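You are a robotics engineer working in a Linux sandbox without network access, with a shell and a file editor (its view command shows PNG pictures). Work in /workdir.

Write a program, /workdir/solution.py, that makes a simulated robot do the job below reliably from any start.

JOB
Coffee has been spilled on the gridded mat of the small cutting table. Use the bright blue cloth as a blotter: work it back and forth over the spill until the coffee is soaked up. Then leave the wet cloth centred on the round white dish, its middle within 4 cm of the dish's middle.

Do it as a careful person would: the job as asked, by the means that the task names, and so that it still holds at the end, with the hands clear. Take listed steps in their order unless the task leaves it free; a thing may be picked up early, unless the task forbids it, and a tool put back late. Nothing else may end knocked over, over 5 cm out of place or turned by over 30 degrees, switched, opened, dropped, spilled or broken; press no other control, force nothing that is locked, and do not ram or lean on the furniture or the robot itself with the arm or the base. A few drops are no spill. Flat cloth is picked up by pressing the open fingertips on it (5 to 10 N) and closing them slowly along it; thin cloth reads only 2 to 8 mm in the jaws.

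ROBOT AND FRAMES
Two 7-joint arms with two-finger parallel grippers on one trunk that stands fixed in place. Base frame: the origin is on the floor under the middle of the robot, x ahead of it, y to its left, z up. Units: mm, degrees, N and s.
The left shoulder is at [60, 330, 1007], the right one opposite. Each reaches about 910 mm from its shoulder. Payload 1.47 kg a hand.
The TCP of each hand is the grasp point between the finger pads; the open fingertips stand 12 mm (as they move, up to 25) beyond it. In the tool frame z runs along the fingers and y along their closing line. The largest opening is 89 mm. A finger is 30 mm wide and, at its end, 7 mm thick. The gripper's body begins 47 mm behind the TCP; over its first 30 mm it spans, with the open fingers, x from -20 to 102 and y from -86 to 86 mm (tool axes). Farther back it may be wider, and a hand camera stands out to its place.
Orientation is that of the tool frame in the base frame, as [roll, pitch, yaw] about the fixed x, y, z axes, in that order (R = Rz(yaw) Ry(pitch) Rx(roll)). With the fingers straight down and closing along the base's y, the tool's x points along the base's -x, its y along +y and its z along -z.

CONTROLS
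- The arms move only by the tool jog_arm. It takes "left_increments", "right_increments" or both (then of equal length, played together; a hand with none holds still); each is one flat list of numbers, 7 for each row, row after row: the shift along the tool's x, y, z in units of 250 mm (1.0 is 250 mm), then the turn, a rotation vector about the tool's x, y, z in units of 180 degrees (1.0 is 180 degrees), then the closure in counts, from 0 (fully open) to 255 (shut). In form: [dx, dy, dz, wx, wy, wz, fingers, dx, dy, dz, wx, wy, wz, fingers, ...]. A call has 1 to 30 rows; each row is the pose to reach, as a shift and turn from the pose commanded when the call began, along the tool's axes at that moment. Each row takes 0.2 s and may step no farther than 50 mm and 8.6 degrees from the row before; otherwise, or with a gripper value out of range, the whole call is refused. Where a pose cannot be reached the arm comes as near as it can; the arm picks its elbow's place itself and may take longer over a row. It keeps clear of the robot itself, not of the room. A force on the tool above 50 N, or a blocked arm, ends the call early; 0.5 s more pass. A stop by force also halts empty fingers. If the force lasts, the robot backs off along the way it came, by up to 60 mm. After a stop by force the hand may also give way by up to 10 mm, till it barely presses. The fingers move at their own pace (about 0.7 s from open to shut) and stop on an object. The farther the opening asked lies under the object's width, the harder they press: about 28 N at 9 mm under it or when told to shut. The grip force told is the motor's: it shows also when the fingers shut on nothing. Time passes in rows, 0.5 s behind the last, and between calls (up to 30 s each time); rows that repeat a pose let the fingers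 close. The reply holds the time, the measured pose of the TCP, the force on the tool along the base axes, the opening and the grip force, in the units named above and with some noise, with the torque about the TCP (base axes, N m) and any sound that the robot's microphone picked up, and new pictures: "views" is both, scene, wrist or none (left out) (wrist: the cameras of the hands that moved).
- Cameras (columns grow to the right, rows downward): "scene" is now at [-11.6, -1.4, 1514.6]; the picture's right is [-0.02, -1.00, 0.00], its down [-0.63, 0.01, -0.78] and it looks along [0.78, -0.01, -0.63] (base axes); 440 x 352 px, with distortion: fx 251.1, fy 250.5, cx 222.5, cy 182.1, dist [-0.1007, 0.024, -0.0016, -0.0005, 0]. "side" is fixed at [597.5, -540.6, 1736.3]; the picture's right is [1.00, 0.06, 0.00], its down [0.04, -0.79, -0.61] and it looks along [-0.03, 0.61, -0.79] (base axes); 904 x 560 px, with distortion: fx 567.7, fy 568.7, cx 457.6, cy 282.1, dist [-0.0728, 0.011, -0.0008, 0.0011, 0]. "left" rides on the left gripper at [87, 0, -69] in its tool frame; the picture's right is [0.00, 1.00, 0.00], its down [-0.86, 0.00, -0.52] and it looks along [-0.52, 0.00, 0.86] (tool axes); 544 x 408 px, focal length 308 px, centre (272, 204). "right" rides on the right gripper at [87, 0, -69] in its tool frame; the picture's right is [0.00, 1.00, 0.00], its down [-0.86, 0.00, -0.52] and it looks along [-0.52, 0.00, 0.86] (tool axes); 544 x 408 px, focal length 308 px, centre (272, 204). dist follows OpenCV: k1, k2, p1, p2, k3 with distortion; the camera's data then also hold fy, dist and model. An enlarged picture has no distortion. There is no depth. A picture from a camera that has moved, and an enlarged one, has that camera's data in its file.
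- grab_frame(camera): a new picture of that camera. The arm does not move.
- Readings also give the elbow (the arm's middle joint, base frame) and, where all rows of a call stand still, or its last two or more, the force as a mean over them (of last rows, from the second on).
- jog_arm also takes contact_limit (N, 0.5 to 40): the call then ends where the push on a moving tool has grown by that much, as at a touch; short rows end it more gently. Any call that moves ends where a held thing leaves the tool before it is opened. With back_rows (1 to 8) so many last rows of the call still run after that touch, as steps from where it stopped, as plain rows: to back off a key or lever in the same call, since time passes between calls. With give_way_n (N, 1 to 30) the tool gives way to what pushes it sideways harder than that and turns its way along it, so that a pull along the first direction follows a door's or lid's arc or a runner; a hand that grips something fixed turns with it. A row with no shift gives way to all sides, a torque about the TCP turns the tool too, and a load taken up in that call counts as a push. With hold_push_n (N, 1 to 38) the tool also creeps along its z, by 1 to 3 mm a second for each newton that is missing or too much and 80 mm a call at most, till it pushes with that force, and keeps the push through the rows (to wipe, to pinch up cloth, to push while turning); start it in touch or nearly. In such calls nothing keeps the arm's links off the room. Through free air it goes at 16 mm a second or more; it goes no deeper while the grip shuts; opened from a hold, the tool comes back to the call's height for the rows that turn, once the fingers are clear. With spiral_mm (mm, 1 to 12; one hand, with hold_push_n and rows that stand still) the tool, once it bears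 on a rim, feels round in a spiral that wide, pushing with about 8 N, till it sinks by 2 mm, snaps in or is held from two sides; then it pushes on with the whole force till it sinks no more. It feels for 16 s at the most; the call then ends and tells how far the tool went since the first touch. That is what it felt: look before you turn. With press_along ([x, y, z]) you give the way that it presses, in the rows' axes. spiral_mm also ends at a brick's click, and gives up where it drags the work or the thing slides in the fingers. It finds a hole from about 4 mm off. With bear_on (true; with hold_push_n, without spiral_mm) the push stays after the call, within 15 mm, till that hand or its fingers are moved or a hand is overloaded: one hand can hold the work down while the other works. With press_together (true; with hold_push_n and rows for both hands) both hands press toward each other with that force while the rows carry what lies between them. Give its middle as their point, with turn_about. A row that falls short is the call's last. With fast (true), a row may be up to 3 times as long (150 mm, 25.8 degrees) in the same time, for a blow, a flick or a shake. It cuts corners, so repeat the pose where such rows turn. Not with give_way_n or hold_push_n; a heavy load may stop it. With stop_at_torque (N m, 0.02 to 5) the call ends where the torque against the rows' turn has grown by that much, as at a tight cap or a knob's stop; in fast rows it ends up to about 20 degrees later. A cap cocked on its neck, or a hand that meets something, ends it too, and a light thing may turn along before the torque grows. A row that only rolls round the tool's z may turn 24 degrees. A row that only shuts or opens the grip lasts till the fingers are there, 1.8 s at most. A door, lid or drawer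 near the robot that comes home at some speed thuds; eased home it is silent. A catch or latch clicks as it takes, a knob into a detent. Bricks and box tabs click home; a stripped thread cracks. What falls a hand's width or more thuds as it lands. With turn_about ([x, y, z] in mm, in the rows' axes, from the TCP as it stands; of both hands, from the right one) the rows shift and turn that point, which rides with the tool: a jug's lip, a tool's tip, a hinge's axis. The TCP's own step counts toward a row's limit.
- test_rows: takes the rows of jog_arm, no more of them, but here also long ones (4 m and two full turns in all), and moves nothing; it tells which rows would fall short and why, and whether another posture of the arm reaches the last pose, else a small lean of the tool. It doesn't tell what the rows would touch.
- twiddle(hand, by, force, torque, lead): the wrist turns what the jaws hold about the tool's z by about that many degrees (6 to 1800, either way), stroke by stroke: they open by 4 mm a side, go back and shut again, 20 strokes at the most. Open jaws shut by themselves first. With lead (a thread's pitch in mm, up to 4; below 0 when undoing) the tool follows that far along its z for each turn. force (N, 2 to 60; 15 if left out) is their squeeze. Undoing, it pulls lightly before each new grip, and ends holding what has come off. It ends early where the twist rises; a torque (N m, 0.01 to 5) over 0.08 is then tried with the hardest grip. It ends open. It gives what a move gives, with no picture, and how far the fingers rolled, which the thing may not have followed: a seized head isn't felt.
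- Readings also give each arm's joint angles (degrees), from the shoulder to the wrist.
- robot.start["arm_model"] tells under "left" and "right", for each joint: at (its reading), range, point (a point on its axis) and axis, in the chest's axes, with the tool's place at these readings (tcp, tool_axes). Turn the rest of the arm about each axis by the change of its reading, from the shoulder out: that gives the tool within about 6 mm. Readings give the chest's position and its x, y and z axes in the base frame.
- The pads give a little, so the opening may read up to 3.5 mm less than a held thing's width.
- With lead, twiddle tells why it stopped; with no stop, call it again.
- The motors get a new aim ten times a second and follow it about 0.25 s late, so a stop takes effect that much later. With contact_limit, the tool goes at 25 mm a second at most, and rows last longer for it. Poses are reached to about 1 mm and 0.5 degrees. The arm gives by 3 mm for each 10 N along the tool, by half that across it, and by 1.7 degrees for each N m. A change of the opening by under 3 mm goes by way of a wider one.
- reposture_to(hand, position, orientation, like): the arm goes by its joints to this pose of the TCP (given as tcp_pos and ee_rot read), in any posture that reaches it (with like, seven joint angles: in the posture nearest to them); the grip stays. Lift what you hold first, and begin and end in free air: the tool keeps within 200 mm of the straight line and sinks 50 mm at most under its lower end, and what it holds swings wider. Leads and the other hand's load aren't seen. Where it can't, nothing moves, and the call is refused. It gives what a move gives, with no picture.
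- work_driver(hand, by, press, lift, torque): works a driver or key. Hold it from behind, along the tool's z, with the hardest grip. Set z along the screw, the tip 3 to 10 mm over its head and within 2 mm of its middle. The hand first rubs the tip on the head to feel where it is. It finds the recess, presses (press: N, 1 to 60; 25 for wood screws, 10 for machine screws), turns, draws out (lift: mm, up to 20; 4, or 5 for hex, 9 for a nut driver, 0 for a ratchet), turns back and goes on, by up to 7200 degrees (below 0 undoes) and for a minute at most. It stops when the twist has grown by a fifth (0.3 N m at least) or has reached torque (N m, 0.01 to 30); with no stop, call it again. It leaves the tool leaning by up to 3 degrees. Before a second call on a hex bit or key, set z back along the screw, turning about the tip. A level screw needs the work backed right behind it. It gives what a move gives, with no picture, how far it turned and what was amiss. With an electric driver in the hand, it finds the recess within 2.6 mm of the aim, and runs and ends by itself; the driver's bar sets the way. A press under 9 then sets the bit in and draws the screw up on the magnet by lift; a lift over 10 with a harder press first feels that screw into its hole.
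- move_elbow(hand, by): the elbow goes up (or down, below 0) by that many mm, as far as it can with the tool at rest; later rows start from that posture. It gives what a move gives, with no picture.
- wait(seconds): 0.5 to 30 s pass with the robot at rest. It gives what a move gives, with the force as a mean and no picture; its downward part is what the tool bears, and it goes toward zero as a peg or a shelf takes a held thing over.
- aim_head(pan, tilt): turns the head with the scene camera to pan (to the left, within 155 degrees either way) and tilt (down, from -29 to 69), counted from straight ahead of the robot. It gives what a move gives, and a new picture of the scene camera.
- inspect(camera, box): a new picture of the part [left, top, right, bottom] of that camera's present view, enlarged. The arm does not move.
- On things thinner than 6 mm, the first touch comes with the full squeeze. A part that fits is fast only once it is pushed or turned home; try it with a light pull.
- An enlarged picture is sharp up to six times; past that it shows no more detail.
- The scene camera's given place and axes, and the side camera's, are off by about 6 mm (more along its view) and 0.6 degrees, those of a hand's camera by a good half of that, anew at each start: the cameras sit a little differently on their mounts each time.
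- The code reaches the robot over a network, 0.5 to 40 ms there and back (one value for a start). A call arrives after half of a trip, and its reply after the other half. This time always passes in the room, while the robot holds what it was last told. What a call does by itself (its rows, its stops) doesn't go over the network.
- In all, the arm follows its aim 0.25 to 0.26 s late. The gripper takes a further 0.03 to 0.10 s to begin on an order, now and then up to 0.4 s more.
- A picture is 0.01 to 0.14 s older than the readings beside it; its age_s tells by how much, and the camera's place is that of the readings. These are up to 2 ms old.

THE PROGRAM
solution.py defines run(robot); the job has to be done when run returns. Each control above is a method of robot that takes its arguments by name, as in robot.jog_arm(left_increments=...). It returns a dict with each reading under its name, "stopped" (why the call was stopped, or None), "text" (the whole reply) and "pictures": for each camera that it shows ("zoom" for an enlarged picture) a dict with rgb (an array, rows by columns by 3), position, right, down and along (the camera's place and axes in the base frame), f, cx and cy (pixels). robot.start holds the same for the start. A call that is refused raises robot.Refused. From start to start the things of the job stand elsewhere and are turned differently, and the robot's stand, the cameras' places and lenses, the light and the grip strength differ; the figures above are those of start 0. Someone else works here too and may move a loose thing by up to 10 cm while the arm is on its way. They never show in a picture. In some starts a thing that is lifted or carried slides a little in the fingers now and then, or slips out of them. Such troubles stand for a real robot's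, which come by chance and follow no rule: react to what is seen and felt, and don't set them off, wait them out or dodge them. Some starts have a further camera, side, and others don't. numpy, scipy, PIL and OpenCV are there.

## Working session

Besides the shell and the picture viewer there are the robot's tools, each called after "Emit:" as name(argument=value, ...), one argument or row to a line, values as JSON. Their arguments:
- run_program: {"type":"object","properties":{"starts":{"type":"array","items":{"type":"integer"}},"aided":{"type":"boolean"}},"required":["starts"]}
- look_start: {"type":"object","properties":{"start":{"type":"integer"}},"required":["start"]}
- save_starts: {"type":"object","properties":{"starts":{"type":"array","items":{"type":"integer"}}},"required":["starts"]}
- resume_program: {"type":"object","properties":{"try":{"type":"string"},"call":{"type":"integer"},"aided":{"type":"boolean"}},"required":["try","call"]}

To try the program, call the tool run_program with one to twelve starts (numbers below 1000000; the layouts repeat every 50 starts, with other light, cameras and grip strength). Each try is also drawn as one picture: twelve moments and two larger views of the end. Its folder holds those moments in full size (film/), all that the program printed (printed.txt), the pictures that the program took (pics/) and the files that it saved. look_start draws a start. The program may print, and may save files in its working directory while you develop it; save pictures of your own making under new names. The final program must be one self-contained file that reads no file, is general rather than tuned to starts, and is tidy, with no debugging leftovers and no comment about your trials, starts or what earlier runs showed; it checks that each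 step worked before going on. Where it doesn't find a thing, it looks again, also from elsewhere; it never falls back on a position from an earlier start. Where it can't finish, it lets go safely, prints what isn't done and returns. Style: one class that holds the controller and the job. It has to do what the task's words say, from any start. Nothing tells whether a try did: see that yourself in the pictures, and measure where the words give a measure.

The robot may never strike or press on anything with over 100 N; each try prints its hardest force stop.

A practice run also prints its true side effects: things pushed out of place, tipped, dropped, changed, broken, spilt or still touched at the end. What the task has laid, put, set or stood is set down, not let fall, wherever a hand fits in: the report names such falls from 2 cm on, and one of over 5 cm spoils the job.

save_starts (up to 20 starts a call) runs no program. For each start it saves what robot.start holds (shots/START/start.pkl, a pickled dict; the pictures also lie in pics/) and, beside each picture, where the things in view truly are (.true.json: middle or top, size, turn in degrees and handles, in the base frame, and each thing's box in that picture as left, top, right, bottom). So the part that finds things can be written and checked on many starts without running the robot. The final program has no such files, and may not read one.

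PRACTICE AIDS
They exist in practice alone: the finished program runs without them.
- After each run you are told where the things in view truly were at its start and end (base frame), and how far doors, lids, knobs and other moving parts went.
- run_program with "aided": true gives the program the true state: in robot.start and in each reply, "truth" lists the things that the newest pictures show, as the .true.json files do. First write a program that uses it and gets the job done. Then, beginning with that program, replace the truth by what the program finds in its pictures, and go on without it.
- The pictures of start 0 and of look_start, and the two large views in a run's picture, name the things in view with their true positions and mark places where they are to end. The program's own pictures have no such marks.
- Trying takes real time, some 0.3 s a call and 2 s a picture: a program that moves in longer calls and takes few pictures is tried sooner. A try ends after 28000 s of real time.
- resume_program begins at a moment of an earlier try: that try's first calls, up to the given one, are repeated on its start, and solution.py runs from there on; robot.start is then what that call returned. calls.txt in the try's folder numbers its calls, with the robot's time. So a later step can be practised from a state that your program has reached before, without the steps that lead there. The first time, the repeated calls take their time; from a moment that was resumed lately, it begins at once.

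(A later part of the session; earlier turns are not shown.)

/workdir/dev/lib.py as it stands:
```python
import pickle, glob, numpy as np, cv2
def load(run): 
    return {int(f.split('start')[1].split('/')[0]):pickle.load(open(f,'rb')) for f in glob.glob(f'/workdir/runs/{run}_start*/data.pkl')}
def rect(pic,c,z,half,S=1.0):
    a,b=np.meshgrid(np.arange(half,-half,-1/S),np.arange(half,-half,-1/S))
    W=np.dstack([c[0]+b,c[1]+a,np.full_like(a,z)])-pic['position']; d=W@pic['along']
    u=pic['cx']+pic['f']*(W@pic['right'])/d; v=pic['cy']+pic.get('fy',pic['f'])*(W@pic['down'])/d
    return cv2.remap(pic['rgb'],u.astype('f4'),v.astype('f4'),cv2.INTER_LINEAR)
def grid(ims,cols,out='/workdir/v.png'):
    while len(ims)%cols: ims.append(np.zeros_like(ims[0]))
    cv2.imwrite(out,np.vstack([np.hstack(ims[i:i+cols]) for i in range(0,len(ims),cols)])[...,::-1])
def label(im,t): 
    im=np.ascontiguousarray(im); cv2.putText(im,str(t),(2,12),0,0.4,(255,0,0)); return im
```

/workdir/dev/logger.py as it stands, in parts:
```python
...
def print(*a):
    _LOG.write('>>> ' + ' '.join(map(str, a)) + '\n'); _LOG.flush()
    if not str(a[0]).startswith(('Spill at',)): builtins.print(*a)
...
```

```bash
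cd /workdir && sed -n 14,62p runs/012_start203/log.txt | cut -c1-170; grep set_on runs/012_start204/log.txt | cut -c1-100; python3 - <<'E'
import sys; sys.path.insert(0,'dev')
from lib import *
D=load('012'); ims=[]
for t in ('coffee_left','cloth_hang'):
  for e in [e for e in D[203] if e['tag']=='zoom<'+t][:5]:
        ims.append(label(cv2.resize(e['pic']['rgb'],(440,352)),f"{e['n']} {e['tag']}"))
grid(ims,5)
E
```

```text
12 [34] press<pick_up_cloth p=[873, 211, 932] lean=32 Fz=6.5 w=4.5 gf=4.3 blue=[882, 210, 909] pin =[662, 288, 919]  
13 [37] move<rise<pick_up_cloth p=[830, 217, 1085] lean=31 Fz=0.0 w=2.4 gf=28.6 blue=[840, 220, 1044] pin =[662, 288, 919]  
14 [39] move<hover<hold_aside p=[703, 84, 1092] lean=15 Fz=0.0 w=2.4 gf=28.1 blue=[703, 88, 1050] pin =[662, 288, 919]  
15 inspect zoom<dish_by_head<hold_aside blue=[703, 88, 1050] pin =[662, 288, 919]
16 inspect zoom<cloth_hang blue=[703, 88, 1050] pin =[662, 288, 919]
17 [41] move<wipe p=[641, 123, 1052] lean=15 Fz=-0.7 w=2.4 gf=27.9 blue=[642, 127, 1010] pin =[662, 288, 919]  
18 inspect zoom<dish_by_head<expect_dish<wipe blue=[641, 127, 1010] pin =[662, 288, 919]
19 [43] move<wipe p=[643, 124, 947] lean=15 Fz=-0.1 w=2.4 gf=27.7 blue=[643, 121, 917] pin =[662, 288, 919]  
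20 [45] feel_down<wipe p=[644, 124, 934] lean=15 Fz=2.0 w=2.4 gf=27.8 blue=[642, 120, 911] pin =[662, 288, 919] STOP stopped in row 6 (left hand): the force on the tool c
21 inspect zoom<dish_by_head<expect_dish<wipe blue=[642, 120, 911] pin =[662, 288, 919]
>>> (dropped)
22 [57] press<wipe p=[657, 139, 931] lean=15 Fz=3.2 w=3.9 gf=8.8 blue=[643, 132, 911] pin =[662, 288, 919]  
23 [64] press<wipe p=[688, 172, 931] lean=15 Fz=2.8 w=3.0 gf=6.8 blue=[672, 167, 911] pin =[662, 288, 919]  
24 [67] move<rise<wipe p=[688, 172, 1091] lean=15 Fz=-0.1 w=3.0 gf=6.2 blue=[680, 173, 1055] pin =[662, 288, 919]  
25 [68] move<hover<hold_aside p=[703, 85, 1092] lean=15 Fz=-0.1 w=3.0 gf=6.5 blue=[696, 86, 1056] pin =[662, 288, 919]  
26 inspect zoom<dish_by_head<hold_aside blue=[696, 86, 1056] pin =[662, 288, 919]
27 inspect zoom<cloth_hang blue=[696, 86, 1056] pin =[662, 288, 919]
28 inspect zoom<coffee_left blue=[696, 86, 1056] pin =[662, 288, 919]
>>> After round 1: 240 mm2 of drops, 4437 mm2 of film.
29 [70] move<wipe p=[661, 196, 1052] lean=15 Fz=-0.4 w=3.0 gf=6.2 blue=[654, 196, 1016] pin =[662, 288, 919]  
30 inspect zoom<dish_by_head<expect_dish<wipe blue=[654, 196, 1016] pin =[662, 288, 919]
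31 [72] move<wipe p=[659, 197, 946] lean=15 Fz=0.0 w=3.0 gf=6.2 blue=[652, 195, 917] pin =[662, 288, 919]  
32 [74] feel_down<wipe p=[660, 197, 931] lean=15 Fz=0.7 w=3.0 gf=6.7 blue=[652, 194, 910] pin =[662, 288, 919] STOP stopped in row 6 (left hand): the force on the tool ch
33 inspect zoom<dish_by_head<expect_dish<wipe blue=[652, 194, 910] pin =[662, 288, 919]
34 [81] press<wipe p=[672, 176, 931] lean=15 Fz=2.2 w=3.0 gf=6.7 blue=[666, 178, 910] pin =[662, 288, 919]  
35 [87] press<wipe p=[602, 160, 931] lean=15 Fz=3.3 w=3.0 gf=6.5 blue=[595, 164, 909] pin =[662, 288, 919]  
36 [93] press<wipe p=[710, 133, 931] lean=15 Fz=3.2 w=3.0 gf=6.8 blue=[698, 134, 910] pin =[662, 288, 919]  
37 [96] move<rise<wipe p=[710, 133, 1092] lean=15 Fz=-0.9 w=3.0 gf=6.4 blue=[702, 136, 1057] pin =[662, 288, 919]  
38 [97] move<hover<hold_aside p=[703, 85, 1092] lean=15 Fz=-0.2 w=3.0 gf=6.1 blue=[697, 88, 1057] pin =[662, 288, 919]  
39 inspect zoom<dish_by_head<hold_aside blue=[697, 88, 1057] pin =[662, 288, 919]
40 inspect zoom<cloth_hang blue=[697, 89, 1057] pin =[662, 288, 919]
41 inspect zoom<coffee_left blue=[697, 89, 1057] pin =[662, 288, 919]
>>> After round 2: 50 mm2 of drops, 4748 mm2 of film.
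42 [98] move<wipe p=[655, 137, 1052] lean=15 Fz=-0.8 w=3.0 gf=6.5 blue=[648, 141, 1017] pin =[662, 288, 919]  
43 inspect zoom<dish_by_head<expect_dish<wipe blue=[648, 141, 1017] pin =[662, 288, 919]
44 [101] move<wipe p=[656, 138, 947] lean=15 Fz=0.7 w=3.0 gf=6.5 blue=[648, 139, 918] pin =[662, 288, 919]  
45 [102] feel_down<wipe p=[657, 137, 931] lean=15 Fz=1.1 w=3.0 gf=6.4 blue=[649, 139, 910] pin =[662, 288, 919] STOP stopped in row 6 (left hand): the force on the tool c
46 inspect zoom<dish_by_head<expect_dish<wipe blue=[649, 139, 910] pin =[662, 288, 919]
47 [109] press<wipe p=[670, 158, 931] lean=15 Fz=2.8 w=3.0 gf=6.6 blue=[664, 152, 910] pin =[662, 288, 919]  
48 [115] press<wipe p=[603, 182, 931] lean=15 Fz=3.8 w=3.0 gf=6.3 blue=[596, 176, 911] pin =[662, 288, 919]  
49 [121] press<wipe p=[716, 192, 931] lean=15 Fz=1.6 w=3.0 gf=6.2 blue=[703, 187, 911] pin =[662, 288, 919]  
50 [124] move<rise<wipe p=[714, 193, 1091] lean=15 Fz=-0.1 w=3.0 gf=6.4 blue=[707, 194, 1057] pin =[662, 288, 919]  
51 [126] move<hover<hold_aside p=[704, 84, 1092] lean=15 Fz=0.1 w=3.0 gf=6.5 blue=[697, 85, 1057] pin =[662, 288, 919]  
52 inspect zoom<dish_by_head<hold_aside blue=[697, 85, 1057] pin =[662, 288, 919]
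53 inspect zoom<cloth_hang blue=[697, 85, 1057] pin =[662, 288, 919]
54 inspect zoom<coffee_left blue=[697, 85, 1058] pin =[662, 288, 919]
>>> After round 3: 37 mm2 of drops, 4473 mm2 of film.
55 [128] move<wipe p=[661, 197, 1052] lean=15 Fz=0.8 w=3.0 gf=6.7 blue=[654, 197, 1018] pin =[662, 288, 919]  
56 inspect zoom<dish_by_head<expect_dish<wipe blue=[654, 197, 1018] pin =[662, 288, 919]
>>> scenario 4 {'drop': [('move<set_on_dish', 1, 0)]}
54 [113] move<hover<sight_dish<set_on_dish<set_on_dish p=[602, 115, 1091] lean=15 Fz=-0.4 w=2.6 gf=2
55 inspect zoom<dish_by_head<set_on_dish<set_on_dish blue=[595, 116, 1047] pin =[585, 247, 919]
56 [116] move<set_on_dish<set_on_dish p=[588, 247, 1093] lean=10 Fz=0.2 w=2.6 gf=28.0 blue=[578, 246
57 inspect zoom<dish_by_head<expect_dish<set_on_dish<set_on_dish blue=[578, 246, 1049] pin =[585, 24
58 [119] move<set_on_dish<set_on_dish p=[588, 247, 987] lean=10 Fz=-1.4 w=2.6 gf=27.6 blue=[579, 242
59 inspect zoom<dish_by_head<expect_dish<set_on_dish<set_on_dish blue=[579, 242, 950] pin =[585, 247
60 [121] feel_down<set_on_dish<set_on_dish p=[589, 247, 951] lean=10 Fz=0.4 w=2.6 gf=28.0 blue=[579,
61 [123] set_opening<release<set_on_dish<set_on_dish p=[588, 247, 951] lean=10 Fz=-0.1 w=36.4 gf=0.1
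62 [125] move<rise<release<set_on_dish<set_on_dish p=[589, 247, 1092] lean=10 Fz=0.4 w=36.4 gf=0.1 b
```

View /workdir/v.png

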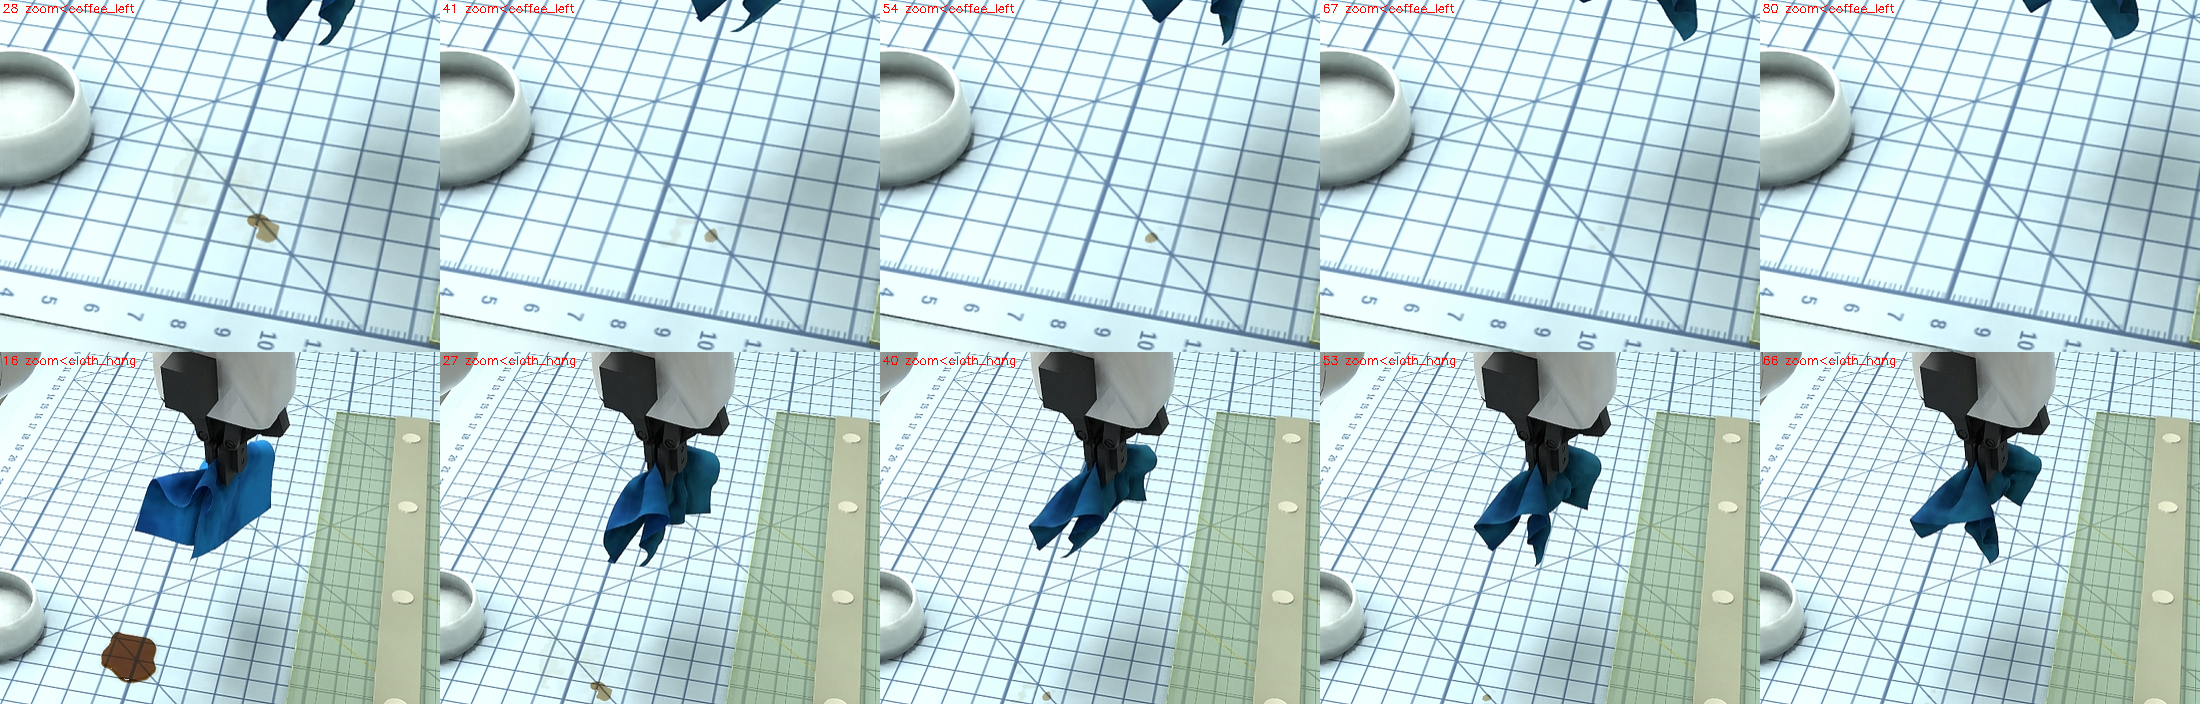

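```bash
cd /workdir && python3 - <<'E'
import sys; sys.path.insert(0,'dev')
from lib import *
D=load('012'); ims=[]
for k,idx in ((203,0),(203,1),(203,4),(202,0),(202,2)):
    e=[e for e in D[k] if e['tag']=='zoom<coffee_left'][idx]
    c={203:(649,152),202:(699,102)}[k]
    v=rect(e['pic'],c,902,130); s=cv2.GaussianBlur(v.astype('f4'),(0,0),1)+8
    y=np.log((s[...,0]+s[...,1])/(2*s[...,2])); y-=np.median(y)
    ims+= [label(v,k),cv2.applyColorMap(np.clip(y*1200+128,0,255).astype('u1'),cv2.COLORMAP_JET)[...,::-1],((v>=252)*255).astype('u1')]
    print(k,np.percentile(v.reshape(-1,3),[10,50,90],axis=0).tolist())
grid(ims,6)
E
```

```text
203 [[111.0, 137.0, 155.0], [208.0, 235.0, 241.0], [237.0, 255.0, 255.0]]
203 [[112.0, 139.0, 158.0], [208.0, 235.0, 242.0], [237.0, 255.0, 255.0]]
203 [[112.0, 140.0, 160.0], [210.0, 237.0, 245.0], [237.0, 255.0, 255.0]]
202 [[155.0, 131.0, 120.0], [233.0, 193.0, 169.0], [255.0, 214.0, 190.0]]
202 [[160.0, 136.0, 122.0], [237.0, 197.0, 175.0], [255.0, 214.0, 190.0]]
```

View /workdir/v.png

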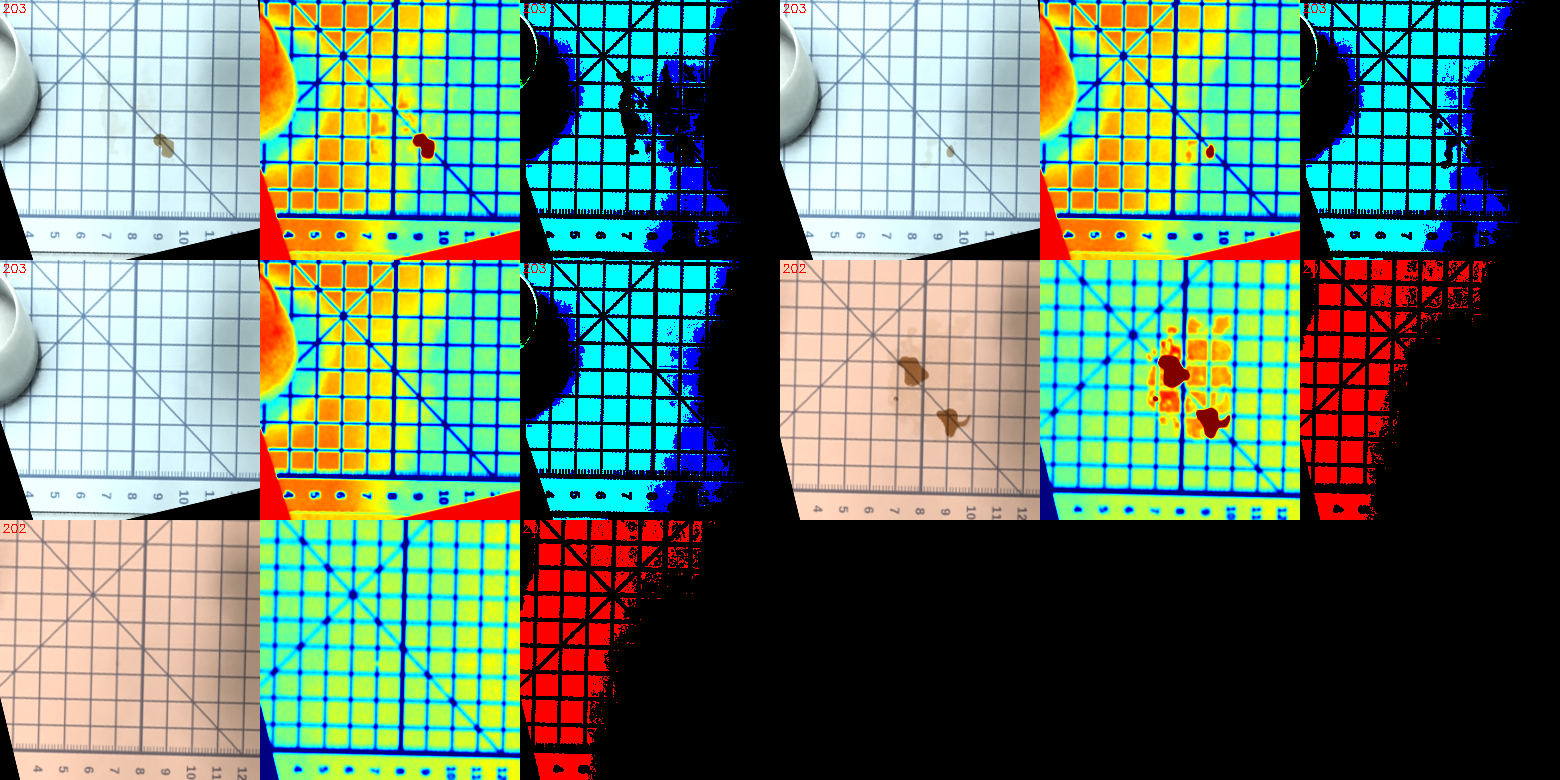

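Emit:
save_starts(
  starts=[202,203,250,251,252,253,254,255,256,257,258,259,260,261,262,263,264,265,266,267],
)

```text
shots/202: start.pkl, pics/000_scene.true.json, pics/000_right.true.json, pics/000_left.true.json, pics/000_side.true.json
shots/203: start.pkl, pics/000_scene.true.json, pics/000_right.true.json, pics/000_left.true.json, pics/000_side.true.json
shots/250: start.pkl, pics/000_scene.true.json, pics/000_right.true.json, pics/000_left.true.json, pics/000_side.true.json
shots/251: start.pkl, pics/000_scene.true.json, pics/000_right.true.json, pics/000_left.true.json, pics/000_side.true.json
shots/252: start.pkl, pics/000_scene.true.json, pics/000_right.true.json, pics/000_left.true.json, pics/000_side.true.json
shots/253: start.pkl, pics/000_scene.true.json, pics/000_right.true.json, pics/000_left.true.json, pics/000_side.true.json
shots/254: start.pkl, pics/000_scene.true.json, pics/000_right.true.json, pics/000_left.true.json, pics/000_side.true.json
shots/255: start.pkl, pics/000_scene.true.json, pics/000_right.true.json, pics/000_left.true.json, pics/000_side.true.json
shots/256: start.pkl, pics/000_scene.true.json, pics/000_right.true.json, pics/000_left.true.json, pics/000_side.true.json
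shots/257: start.pkl, pics/000_scene.true.json, pics/000_right.true.json, pics/000_left.true.json, pics/000_side.true.json
shots/258: start.pkl, pics/000_scene.true.json, pics/000_right.true.json, pics/000_left.true.json, pics/000_side.true.json
shots/259: start.pkl, pics/000_scene.true.json, pics/000_right.true.json, pics/000_left.true.json, pics/000_side.true.json
shots/260: start.pkl, pics/000_scene.true.json, pics/000_right.true.json, pics/000_left.true.json, pics/000_side.true.json
shots/261: start.pkl, pics/000_scene.true.json, pics/000_right.true.json, pics/000_left.true.json, pics/000_side.true.json
shots/262: start.pkl, pics/000_scene.true.json, pics/000_right.true.json, pics/000_left.true.json, pics/000_side.true.json
shots/263: start.pkl, pics/000_scene.true.json, pics/000_right.true.json, pics/000_left.true.json, pics/000_side.true.json
shots/264: start.pkl, pics/000_scene.true.json, pics/000_right.true.json, pics/000_left.true.json, pics/000_side.true.json
shots/265: start.pkl, pics/000_scene.true.json, pics/000_right.true.json, pics/000_left.true.json, pics/000_side.true.json
shots/266: start.pkl, pics/000_scene.true.json, pics/000_right.true.json, pics/000_left.true.json, pics/000_side.true.json
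shots/267: start.pkl, pics/000_scene.true.json, pics/000_right.true.json, pics/000_left.true.json, pics/000_side.true.json
```

Emit:
save_starts(
  starts=[300,301,302,303,304,305,306,307,308,309,310,311,312,313,314,315,316,317,318,319],
)

```text
shots/300: start.pkl, pics/000_scene.true.json, pics/000_right.true.json, pics/000_left.true.json, pics/000_side.true.json
shots/301: start.pkl, pics/000_scene.true.json, pics/000_right.true.json, pics/000_left.true.json, pics/000_side.true.json
shots/302: start.pkl, pics/000_scene.true.json, pics/000_right.true.json, pics/000_left.true.json, pics/000_side.true.json
shots/303: start.pkl, pics/000_scene.true.json, pics/000_right.true.json, pics/000_left.true.json, pics/000_side.true.json
shots/304: start.pkl, pics/000_scene.true.json, pics/000_right.true.json, pics/000_left.true.json, pics/000_side.true.json
shots/305: start.pkl, pics/000_scene.true.json, pics/000_right.true.json, pics/000_left.true.json, pics/000_side.true.json
shots/306: start.pkl, pics/000_scene.true.json, pics/000_right.true.json, pics/000_left.true.json, pics/000_side.true.json
shots/307: start.pkl, pics/000_scene.true.json, pics/000_right.true.json, pics/000_left.true.json, pics/000_side.true.json
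shots/308: start.pkl, pics/000_scene.true.json, pics/000_right.true.json, pics/000_left.true.json, pics/000_side.true.json
shots/309: start.pkl, pics/000_scene.true.json, pics/000_right.true.json, pics/000_left.true.json, pics/000_side.true.json
shots/310: start.pkl, pics/000_scene.true.json, pics/000_right.true.json, pics/000_left.true.json, pics/000_side.true.json
shots/311: start.pkl, pics/000_scene.true.json, pics/000_right.true.json, pics/000_left.true.json, pics/000_side.true.json
shots/312: start.pkl, pics/000_scene.true.json, pics/000_right.true.json, pics/000_left.true.json, pics/000_side.true.json
shots/313: start.pkl, pics/000_scene.true.json, pics/000_right.true.json, pics/000_left.true.json, pics/000_side.true.json
shots/314: start.pkl, pics/000_scene.true.json, pics/000_right.true.json, pics/000_left.true.json, pics/000_side.true.json
shots/315: start.pkl, pics/000_scene.true.json, pics/000_right.true.json, pics/000_left.true.json, pics/000_side.true.json
shots/316: start.pkl, pics/000_scene.true.json, pics/000_right.true.json, pics/000_left.true.json, pics/000_side.true.json
shots/317: start.pkl, pics/000_scene.true.json, pics/000_right.true.json, pics/000_left.true.json, pics/000_side.true.json
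shots/318: start.pkl, pics/000_scene.true.json, pics/000_right.true.json, pics/000_left.true.json, pics/000_side.true.json
shots/319: start.pkl, pics/000_scene.true.json, pics/000_right.true.json, pics/000_left.true.json, pics/000_side.true.json
```

Emit:
save_starts(
  starts=[350,351,352,353,354,355,356,357,358,359,360,361,362,363,364,365,366,367,368,369],
)

```text
shots/350: start.pkl, pics/000_scene.true.json, pics/000_right.true.json, pics/000_left.true.json, pics/000_side.true.json
shots/351: start.pkl, pics/000_scene.true.json, pics/000_right.true.json, pics/000_left.true.json, pics/000_side.true.json
shots/352: start.pkl, pics/000_scene.true.json, pics/000_right.true.json, pics/000_left.true.json, pics/000_side.true.json
shots/353: start.pkl, pics/000_scene.true.json, pics/000_right.true.json, pics/000_left.true.json, pics/000_side.true.json
shots/354: start.pkl, pics/000_scene.true.json, pics/000_right.true.json, pics/000_left.true.json, pics/000_side.true.json
shots/355: start.pkl, pics/000_scene.true.json, pics/000_right.true.json, pics/000_left.true.json, pics/000_side.true.json
shots/356: start.pkl, pics/000_scene.true.json, pics/000_right.true.json, pics/000_left.true.json, pics/000_side.true.json
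shots/357: start.pkl, pics/000_scene.true.json, pics/000_right.true.json, pics/000_left.true.json, pics/000_side.true.json
shots/358: start.pkl, pics/000_scene.true.json, pics/000_right.true.json, pics/000_left.true.json, pics/000_side.true.json
shots/359: start.pkl, pics/000_scene.true.json, pics/000_right.true.json, pics/000_left.true.json, pics/000_side.true.json
shots/360: start.pkl, pics/000_scene.true.json, pics/000_right.true.json, pics/000_left.true.json, pics/000_side.true.json
shots/361: start.pkl, pics/000_scene.true.json, pics/000_right.true.json, pics/000_left.true.json, pics/000_side.true.json
shots/362: start.pkl, pics/000_scene.true.json, pics/000_right.true.json, pics/000_left.true.json, pics/000_side.true.json
shots/363: start.pkl, pics/000_scene.true.json, pics/000_right.true.json, pics/000_left.true.json, pics/000_side.true.json
shots/364: start.pkl, pics/000_scene.true.json, pics/000_right.true.json, pics/000_left.true.json, pics/000_side.true.json
shots/365: start.pkl, pics/000_scene.true.json, pics/000_right.true.json, pics/000_left.true.json, pics/000_side.true.json
shots/366: start.pkl, pics/000_scene.true.json, pics/000_right.true.json, pics/000_left.true.json, pics/000_side.true.json
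shots/367: start.pkl, pics/000_scene.true.json, pics/000_right.true.json, pics/000_left.true.json, pics/000_side.true.json
shots/368: start.pkl, pics/000_scene.true.json, pics/000_right.true.json, pics/000_left.true.json, pics/000_side.true.json
shots/369: start.pkl, pics/000_scene.true.json, pics/000_right.true.json, pics/000_left.true.json, pics/000_side.true.json
```

Emit:
save_starts(
  starts=[400,401,402,403,404,405,406,407,408,409,410,411,412,413,414,415,416,417,418,419],
)

```text
shots/400: start.pkl, pics/000_scene.true.json, pics/000_right.true.json, pics/000_left.true.json, pics/000_side.true.json
shots/401: start.pkl, pics/000_scene.true.json, pics/000_right.true.json, pics/000_left.true.json, pics/000_side.true.json
shots/402: start.pkl, pics/000_scene.true.json, pics/000_right.true.json, pics/000_left.true.json, pics/000_side.true.json
shots/403: start.pkl, pics/000_scene.true.json, pics/000_right.true.json, pics/000_left.true.json, pics/000_side.true.json
shots/404: start.pkl, pics/000_scene.true.json, pics/000_right.true.json, pics/000_left.true.json, pics/000_side.true.json
shots/405: start.pkl, pics/000_scene.true.json, pics/000_right.true.json, pics/000_left.true.json, pics/000_side.true.json
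shots/406: start.pkl, pics/000_scene.true.json, pics/000_right.true.json, pics/000_left.true.json, pics/000_side.true.json
shots/407: start.pkl, pics/000_scene.true.json, pics/000_right.true.json, pics/000_left.true.json, pics/000_side.true.json
shots/408: start.pkl, pics/000_scene.true.json, pics/000_right.true.json, pics/000_left.true.json, pics/000_side.true.json
shots/409: start.pkl, pics/000_scene.true.json, pics/000_right.true.json, pics/000_left.true.json, pics/000_side.true.json
shots/410: start.pkl, pics/000_scene.true.json, pics/000_right.true.json, pics/000_left.true.json, pics/000_side.true.json
shots/411: start.pkl, pics/000_scene.true.json, pics/000_right.true.json, pics/000_left.true.json, pics/000_side.true.json
shots/412: start.pkl, pics/000_scene.true.json, pics/000_right.true.json, pics/000_left.true.json, pics/000_side.true.json
shots/413: start.pkl, pics/000_scene.true.json, pics/000_right.true.json, pics/000_left.true.json, pics/000_side.true.json
shots/414: start.pkl, pics/000_scene.true.json, pics/000_right.true.json, pics/000_left.true.json, pics/000_side.true.json
shots/415: start.pkl, pics/000_scene.true.json, pics/000_right.true.json, pics/000_left.true.json, pics/000_side.true.json
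shots/416: start.pkl, pics/000_scene.true.json, pics/000_right.true.json, pics/000_left.true.json, pics/000_side.true.json
shots/417: start.pkl, pics/000_scene.true.json, pics/000_right.true.json, pics/000_left.true.json, pics/000_side.true.json
shots/418: start.pkl, pics/000_scene.true.json, pics/000_right.true.json, pics/000_left.true.json, pics/000_side.true.json
shots/419: start.pkl, pics/000_scene.true.json, pics/000_right.true.json, pics/000_left.true.json, pics/000_side.true.json
```

```bash
cd /workdir && python3 - <<'E'
import sys; sys.path.insert(0,'dev')
from lib import *
ks=sorted(int(f.split('/')[1]) for f in glob.glob('shots/*/start.pkl'))
for cam,out in (('scene','v.png'),('left','v2.png')):
    ims=[label(cv2.resize(pickle.load(open(f'shots/{k}/start.pkl','rb'))['pictures'][cam]['rgb'],(160,124),interpolation=cv2.INTER_AREA),k) for k in ks]
    grid(ims,12,'/workdir/'+out)
E
```

```text
(no output)
```

View /workdir/v.png

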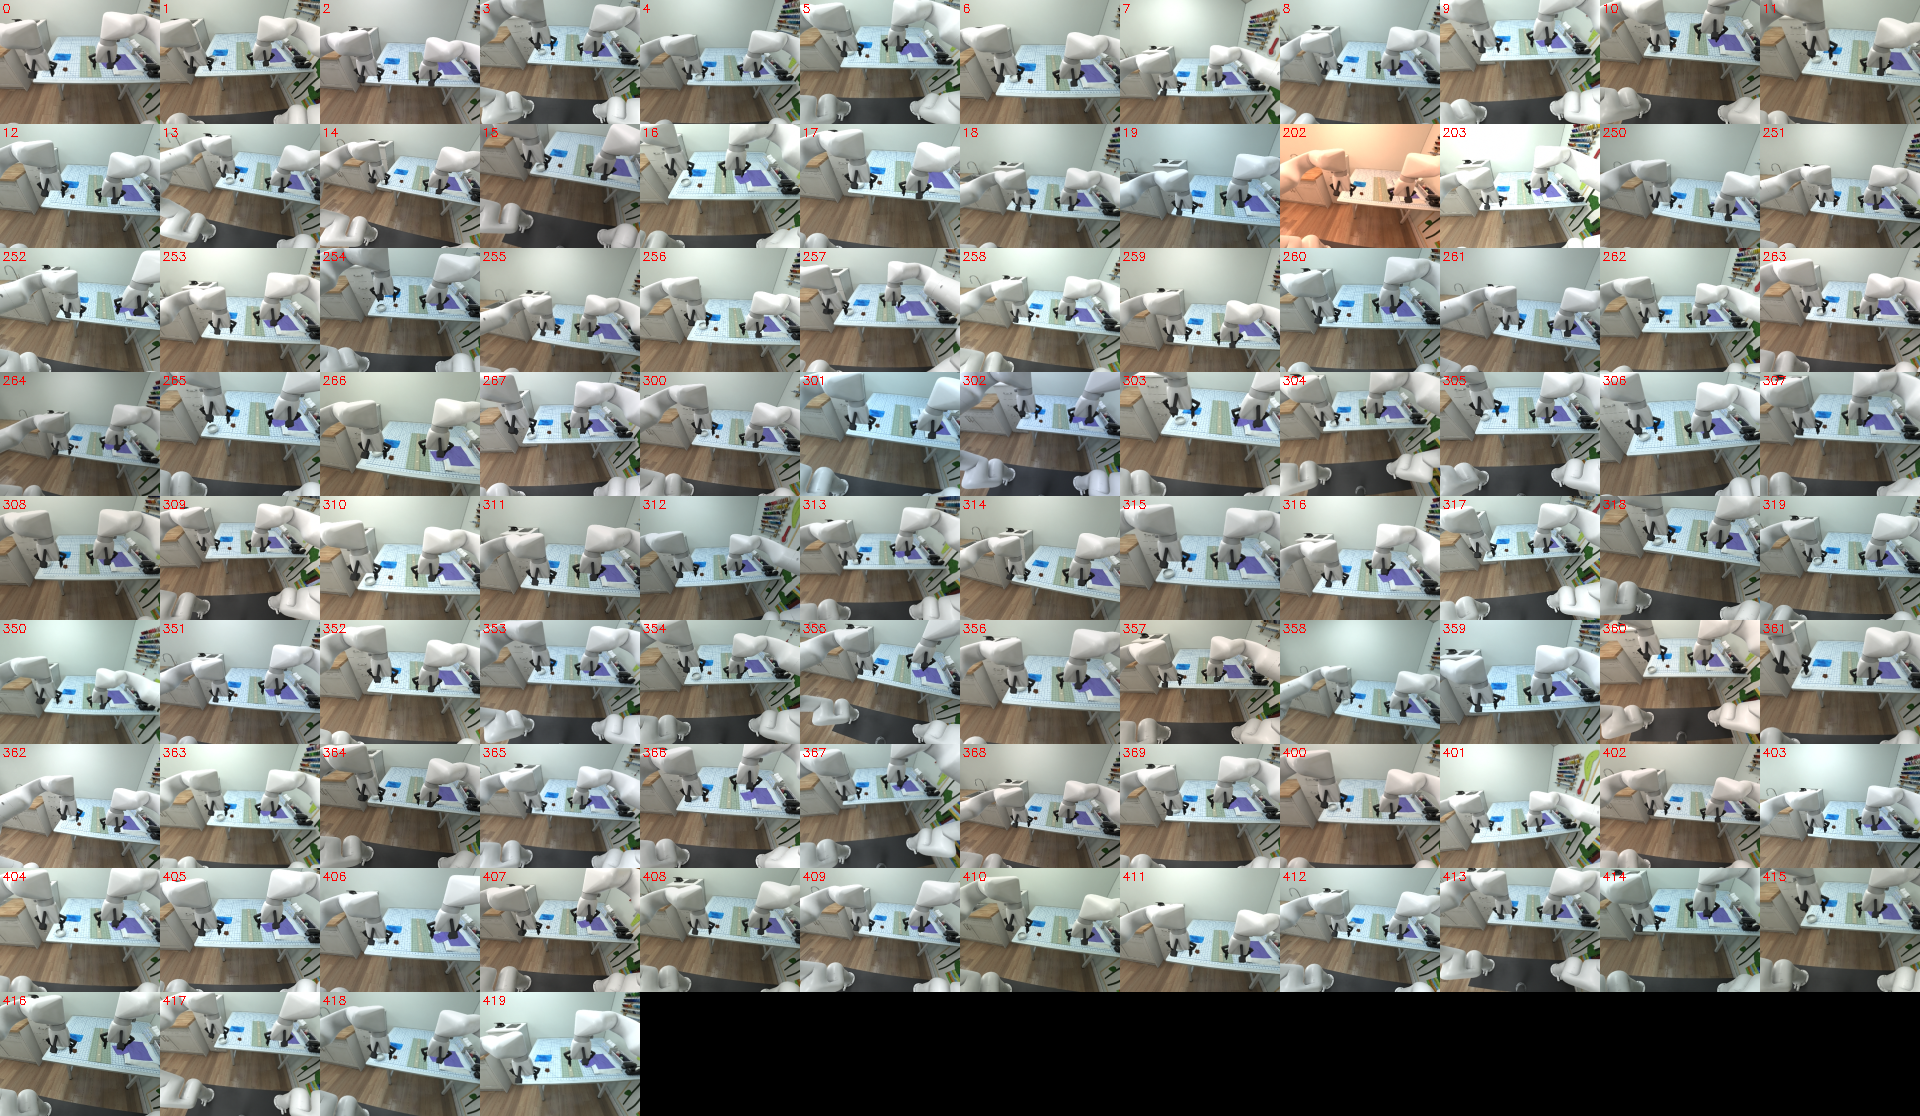

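View /workdir/v2.png

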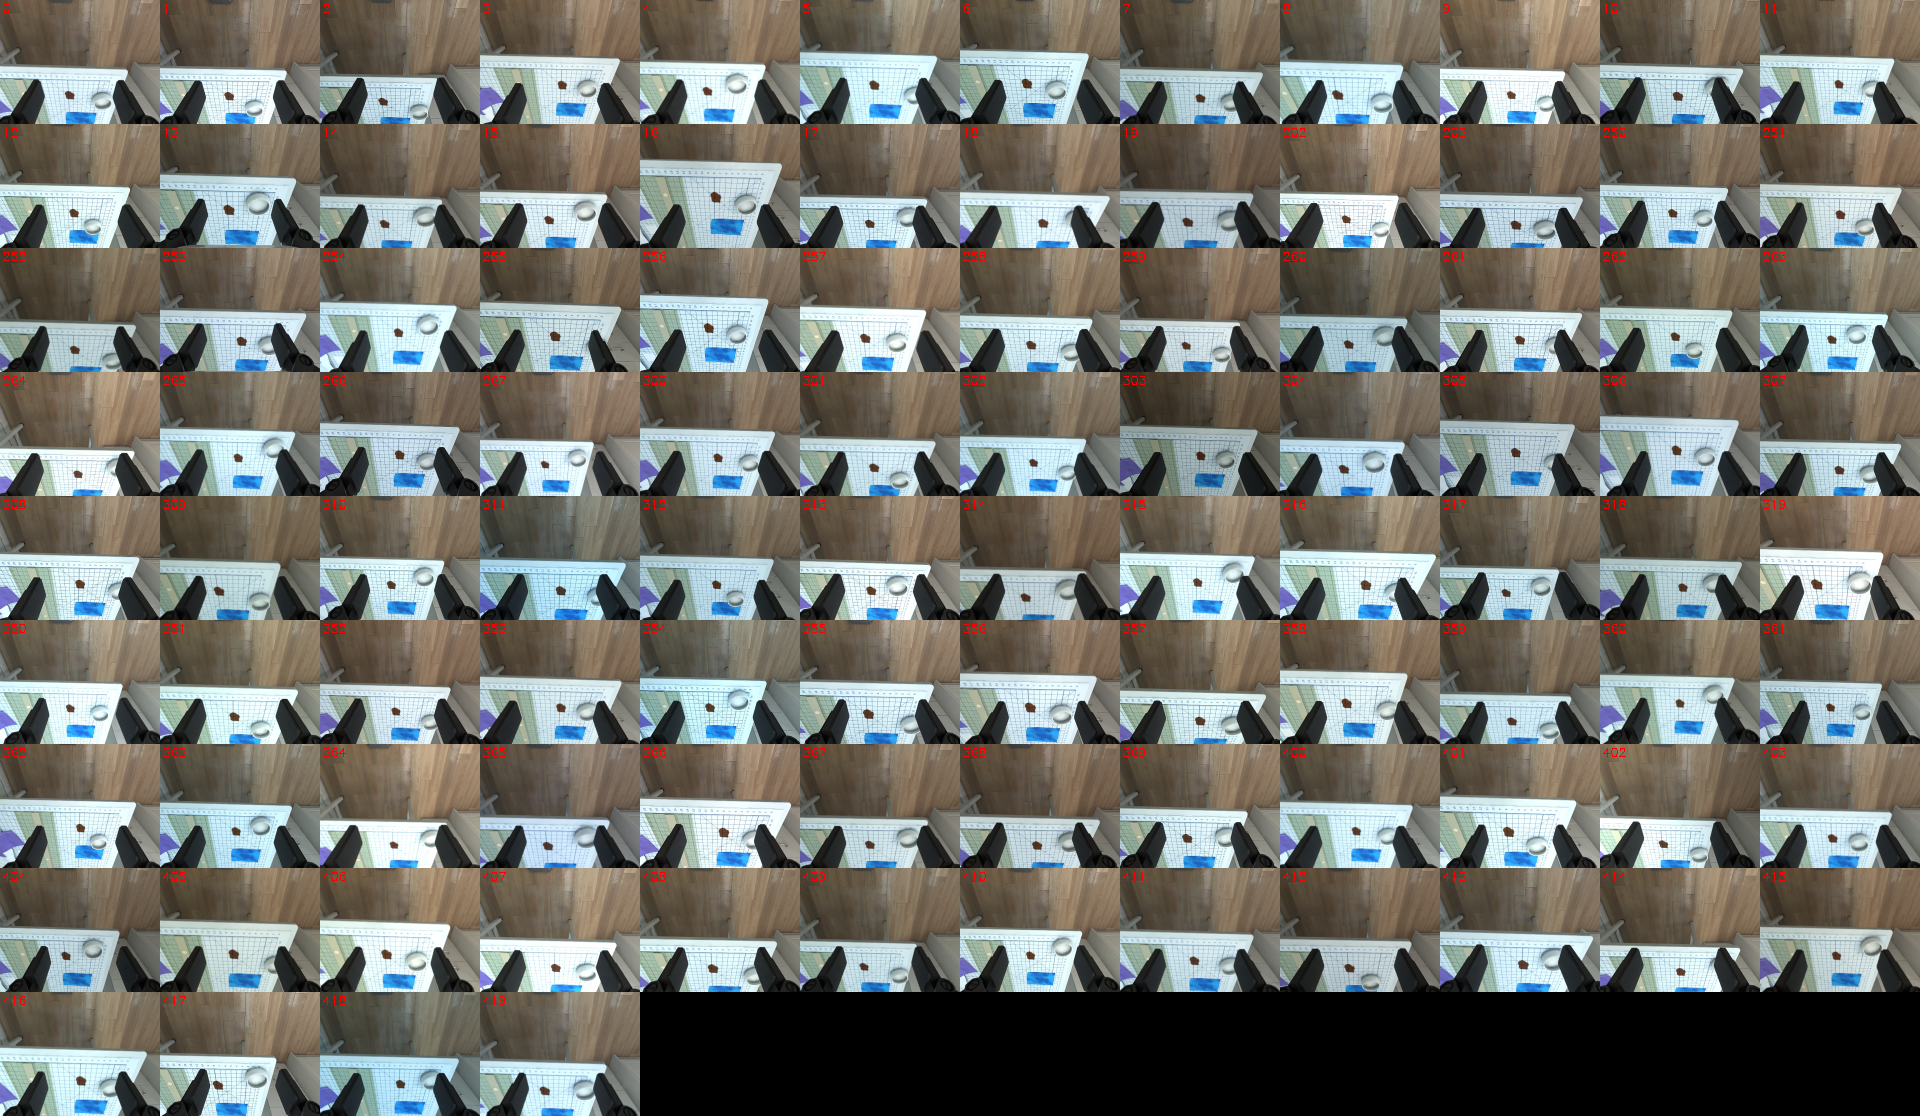

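```bash
cd /workdir && cat > dev/t7.py <<'E'
import sys; sys.path.insert(0,'/workdir/dev')
from lib import *
import json
ks=sorted(int(f.split('/')[1]) for f in glob.glob('shots/*/start.pkl'))
rows=[]
for k in ks:
    S=pickle.load(open(f'shots/{k}/start.pkl','rb'))
    for cam,p in S['pictures'].items():
        rgb=p['rgb'].astype('f4'); lum=rgb.mean(2)
        m=(lum>np.percentile(lum,80))&(lum<np.percentile(lum,95)); c=np.median(rgb[m],axis=0)
        g=cv2.GaussianBlur(lum,(0,0),1.0); dark=(g<130)&(g>50)
        noise=np.median(np.abs(lum-cv2.medianBlur(lum,3))[dark])*1.48
        sharp=np.percentile(np.abs(cv2.Laplacian(cv2.GaussianBlur(lum,(0,0),0.7),cv2.CV_32F)),99)/np.percentile(np.abs(cv2.Laplacian(cv2.GaussianBlur(lum,(0,0),2),cv2.CV_32F)),99)
        rows.append((k,cam,np.log(c[2]/c[0]),np.log(c[1]/np.sqrt(c[0]*c[2])),np.median(lum),noise,sharp))
for cam in ('scene','left','right','side'):
    R=[r for r in rows if r[1]==cam]; print(cam,len(R))
    for i,n in enumerate(('b/r','g','lum','noise','sharp')):
        s=sorted(R,key=lambda r:r[2+i]); f=lambda r:f'{r[0]}:{r[2+i]:.2f}'
        print('  ',n,' '.join(map(f,s[:4])),'| med',f'{s[len(s)//2][2+i]:.2f}','|',' '.join(map(f,s[-4:])))
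E
python3 dev/t7.py
```

```text
scene 100
   b/r 202:-0.29 357:-0.05 402:-0.04 360:-0.03 | med 0.06 | 359:0.14 19:0.16 302:0.17 301:0.24
   g 203:0.00 302:0.01 15:0.01 309:0.01 | med 0.04 | 350:0.06 418:0.06 414:0.06 410:0.07
   lum 15:113.33 364:119.00 415:120.00 414:120.33 | med 145.00 | 7:176.33 362:176.33 401:182.67 203:208.33
   noise 0:0.49 4:0.49 5:0.49 7:0.49 | med 0.49 | 407:0.99 412:0.99 416:0.99 203:1.48
   sharp 350:3.43 264:3.62 367:3.62 363:3.62 | med 4.41 | 251:5.24 256:5.36 416:5.48 12:5.54
left 100
   b/r 319:0.04 407:0.04 9:0.06 202:0.06 | med 0.13 | 365:0.22 363:0.23 418:0.31 311:0.32
   g 365:0.01 319:0.02 407:0.02 267:0.02 | med 0.04 | 363:0.06 311:0.07 418:0.07 354:0.09
   lum 303:84.67 19:87.33 252:90.67 260:91.67 | med 111.67 | 257:128.67 350:129.33 316:130.67 9:132.00
   noise 0:0.49 3:0.49 4:0.49 5:0.49 | med 0.99 | 354:1.48 355:1.48 369:1.48 417:1.48
   sharp 4:3.13 364:3.28 365:3.32 18:3.35 | med 5.90 | 308:9.25 266:9.27 303:9.28 255:9.62
right 100
   b/r 306:-0.04 260:0.04 12:0.07 311:0.07 | med 0.14 | 365:0.21 402:0.22 418:0.22 302:0.22
   g 306:0.02 19:0.02 355:0.02 311:0.02 | med 0.04 | 358:0.06 415:0.06 302:0.06 402:0.06
   lum 415:85.67 17:90.00 402:91.67 259:94.67 | med 114.67 | 356:134.33 355:138.00 405:139.67 16:143.33
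   noise 1:0.49 3:0.49 4:0.49 7:0.49 | med 0.49 | 405:0.99 417:0.99 9:1.48 409:1.48
   sharp 312:3.21 1:3.25 302:3.32 367:3.33 | med 5.70 | 9:8.38 402:8.41 313:8.44 409:8.66
side 100
   b/r 250:0.00 400:0.03 305:0.03 2:0.05 | med 0.13 | 302:0.19 409:0.21 17:0.23 266:0.25
   g 366:0.00 403:0.01 250:0.01 303:0.01 | med 0.04 | 301:0.06 266:0.06 316:0.06 251:0.07
   lum 418:94.00 1:99.67 350:104.67 302:107.67 | med 129.67 | 8:177.00 365:178.33 412:181.67 18:184.00
   noise 1:0.49 3:0.49 5:0.49 6:0.49 | med 0.49 | 417:0.99 419:0.99 305:0.99 412:0.99
   sharp 256:4.23 359:4.48 16:4.51 15:4.51 | med 5.63 | 361:7.37 264:7.44 352:7.57 402:7.75
```

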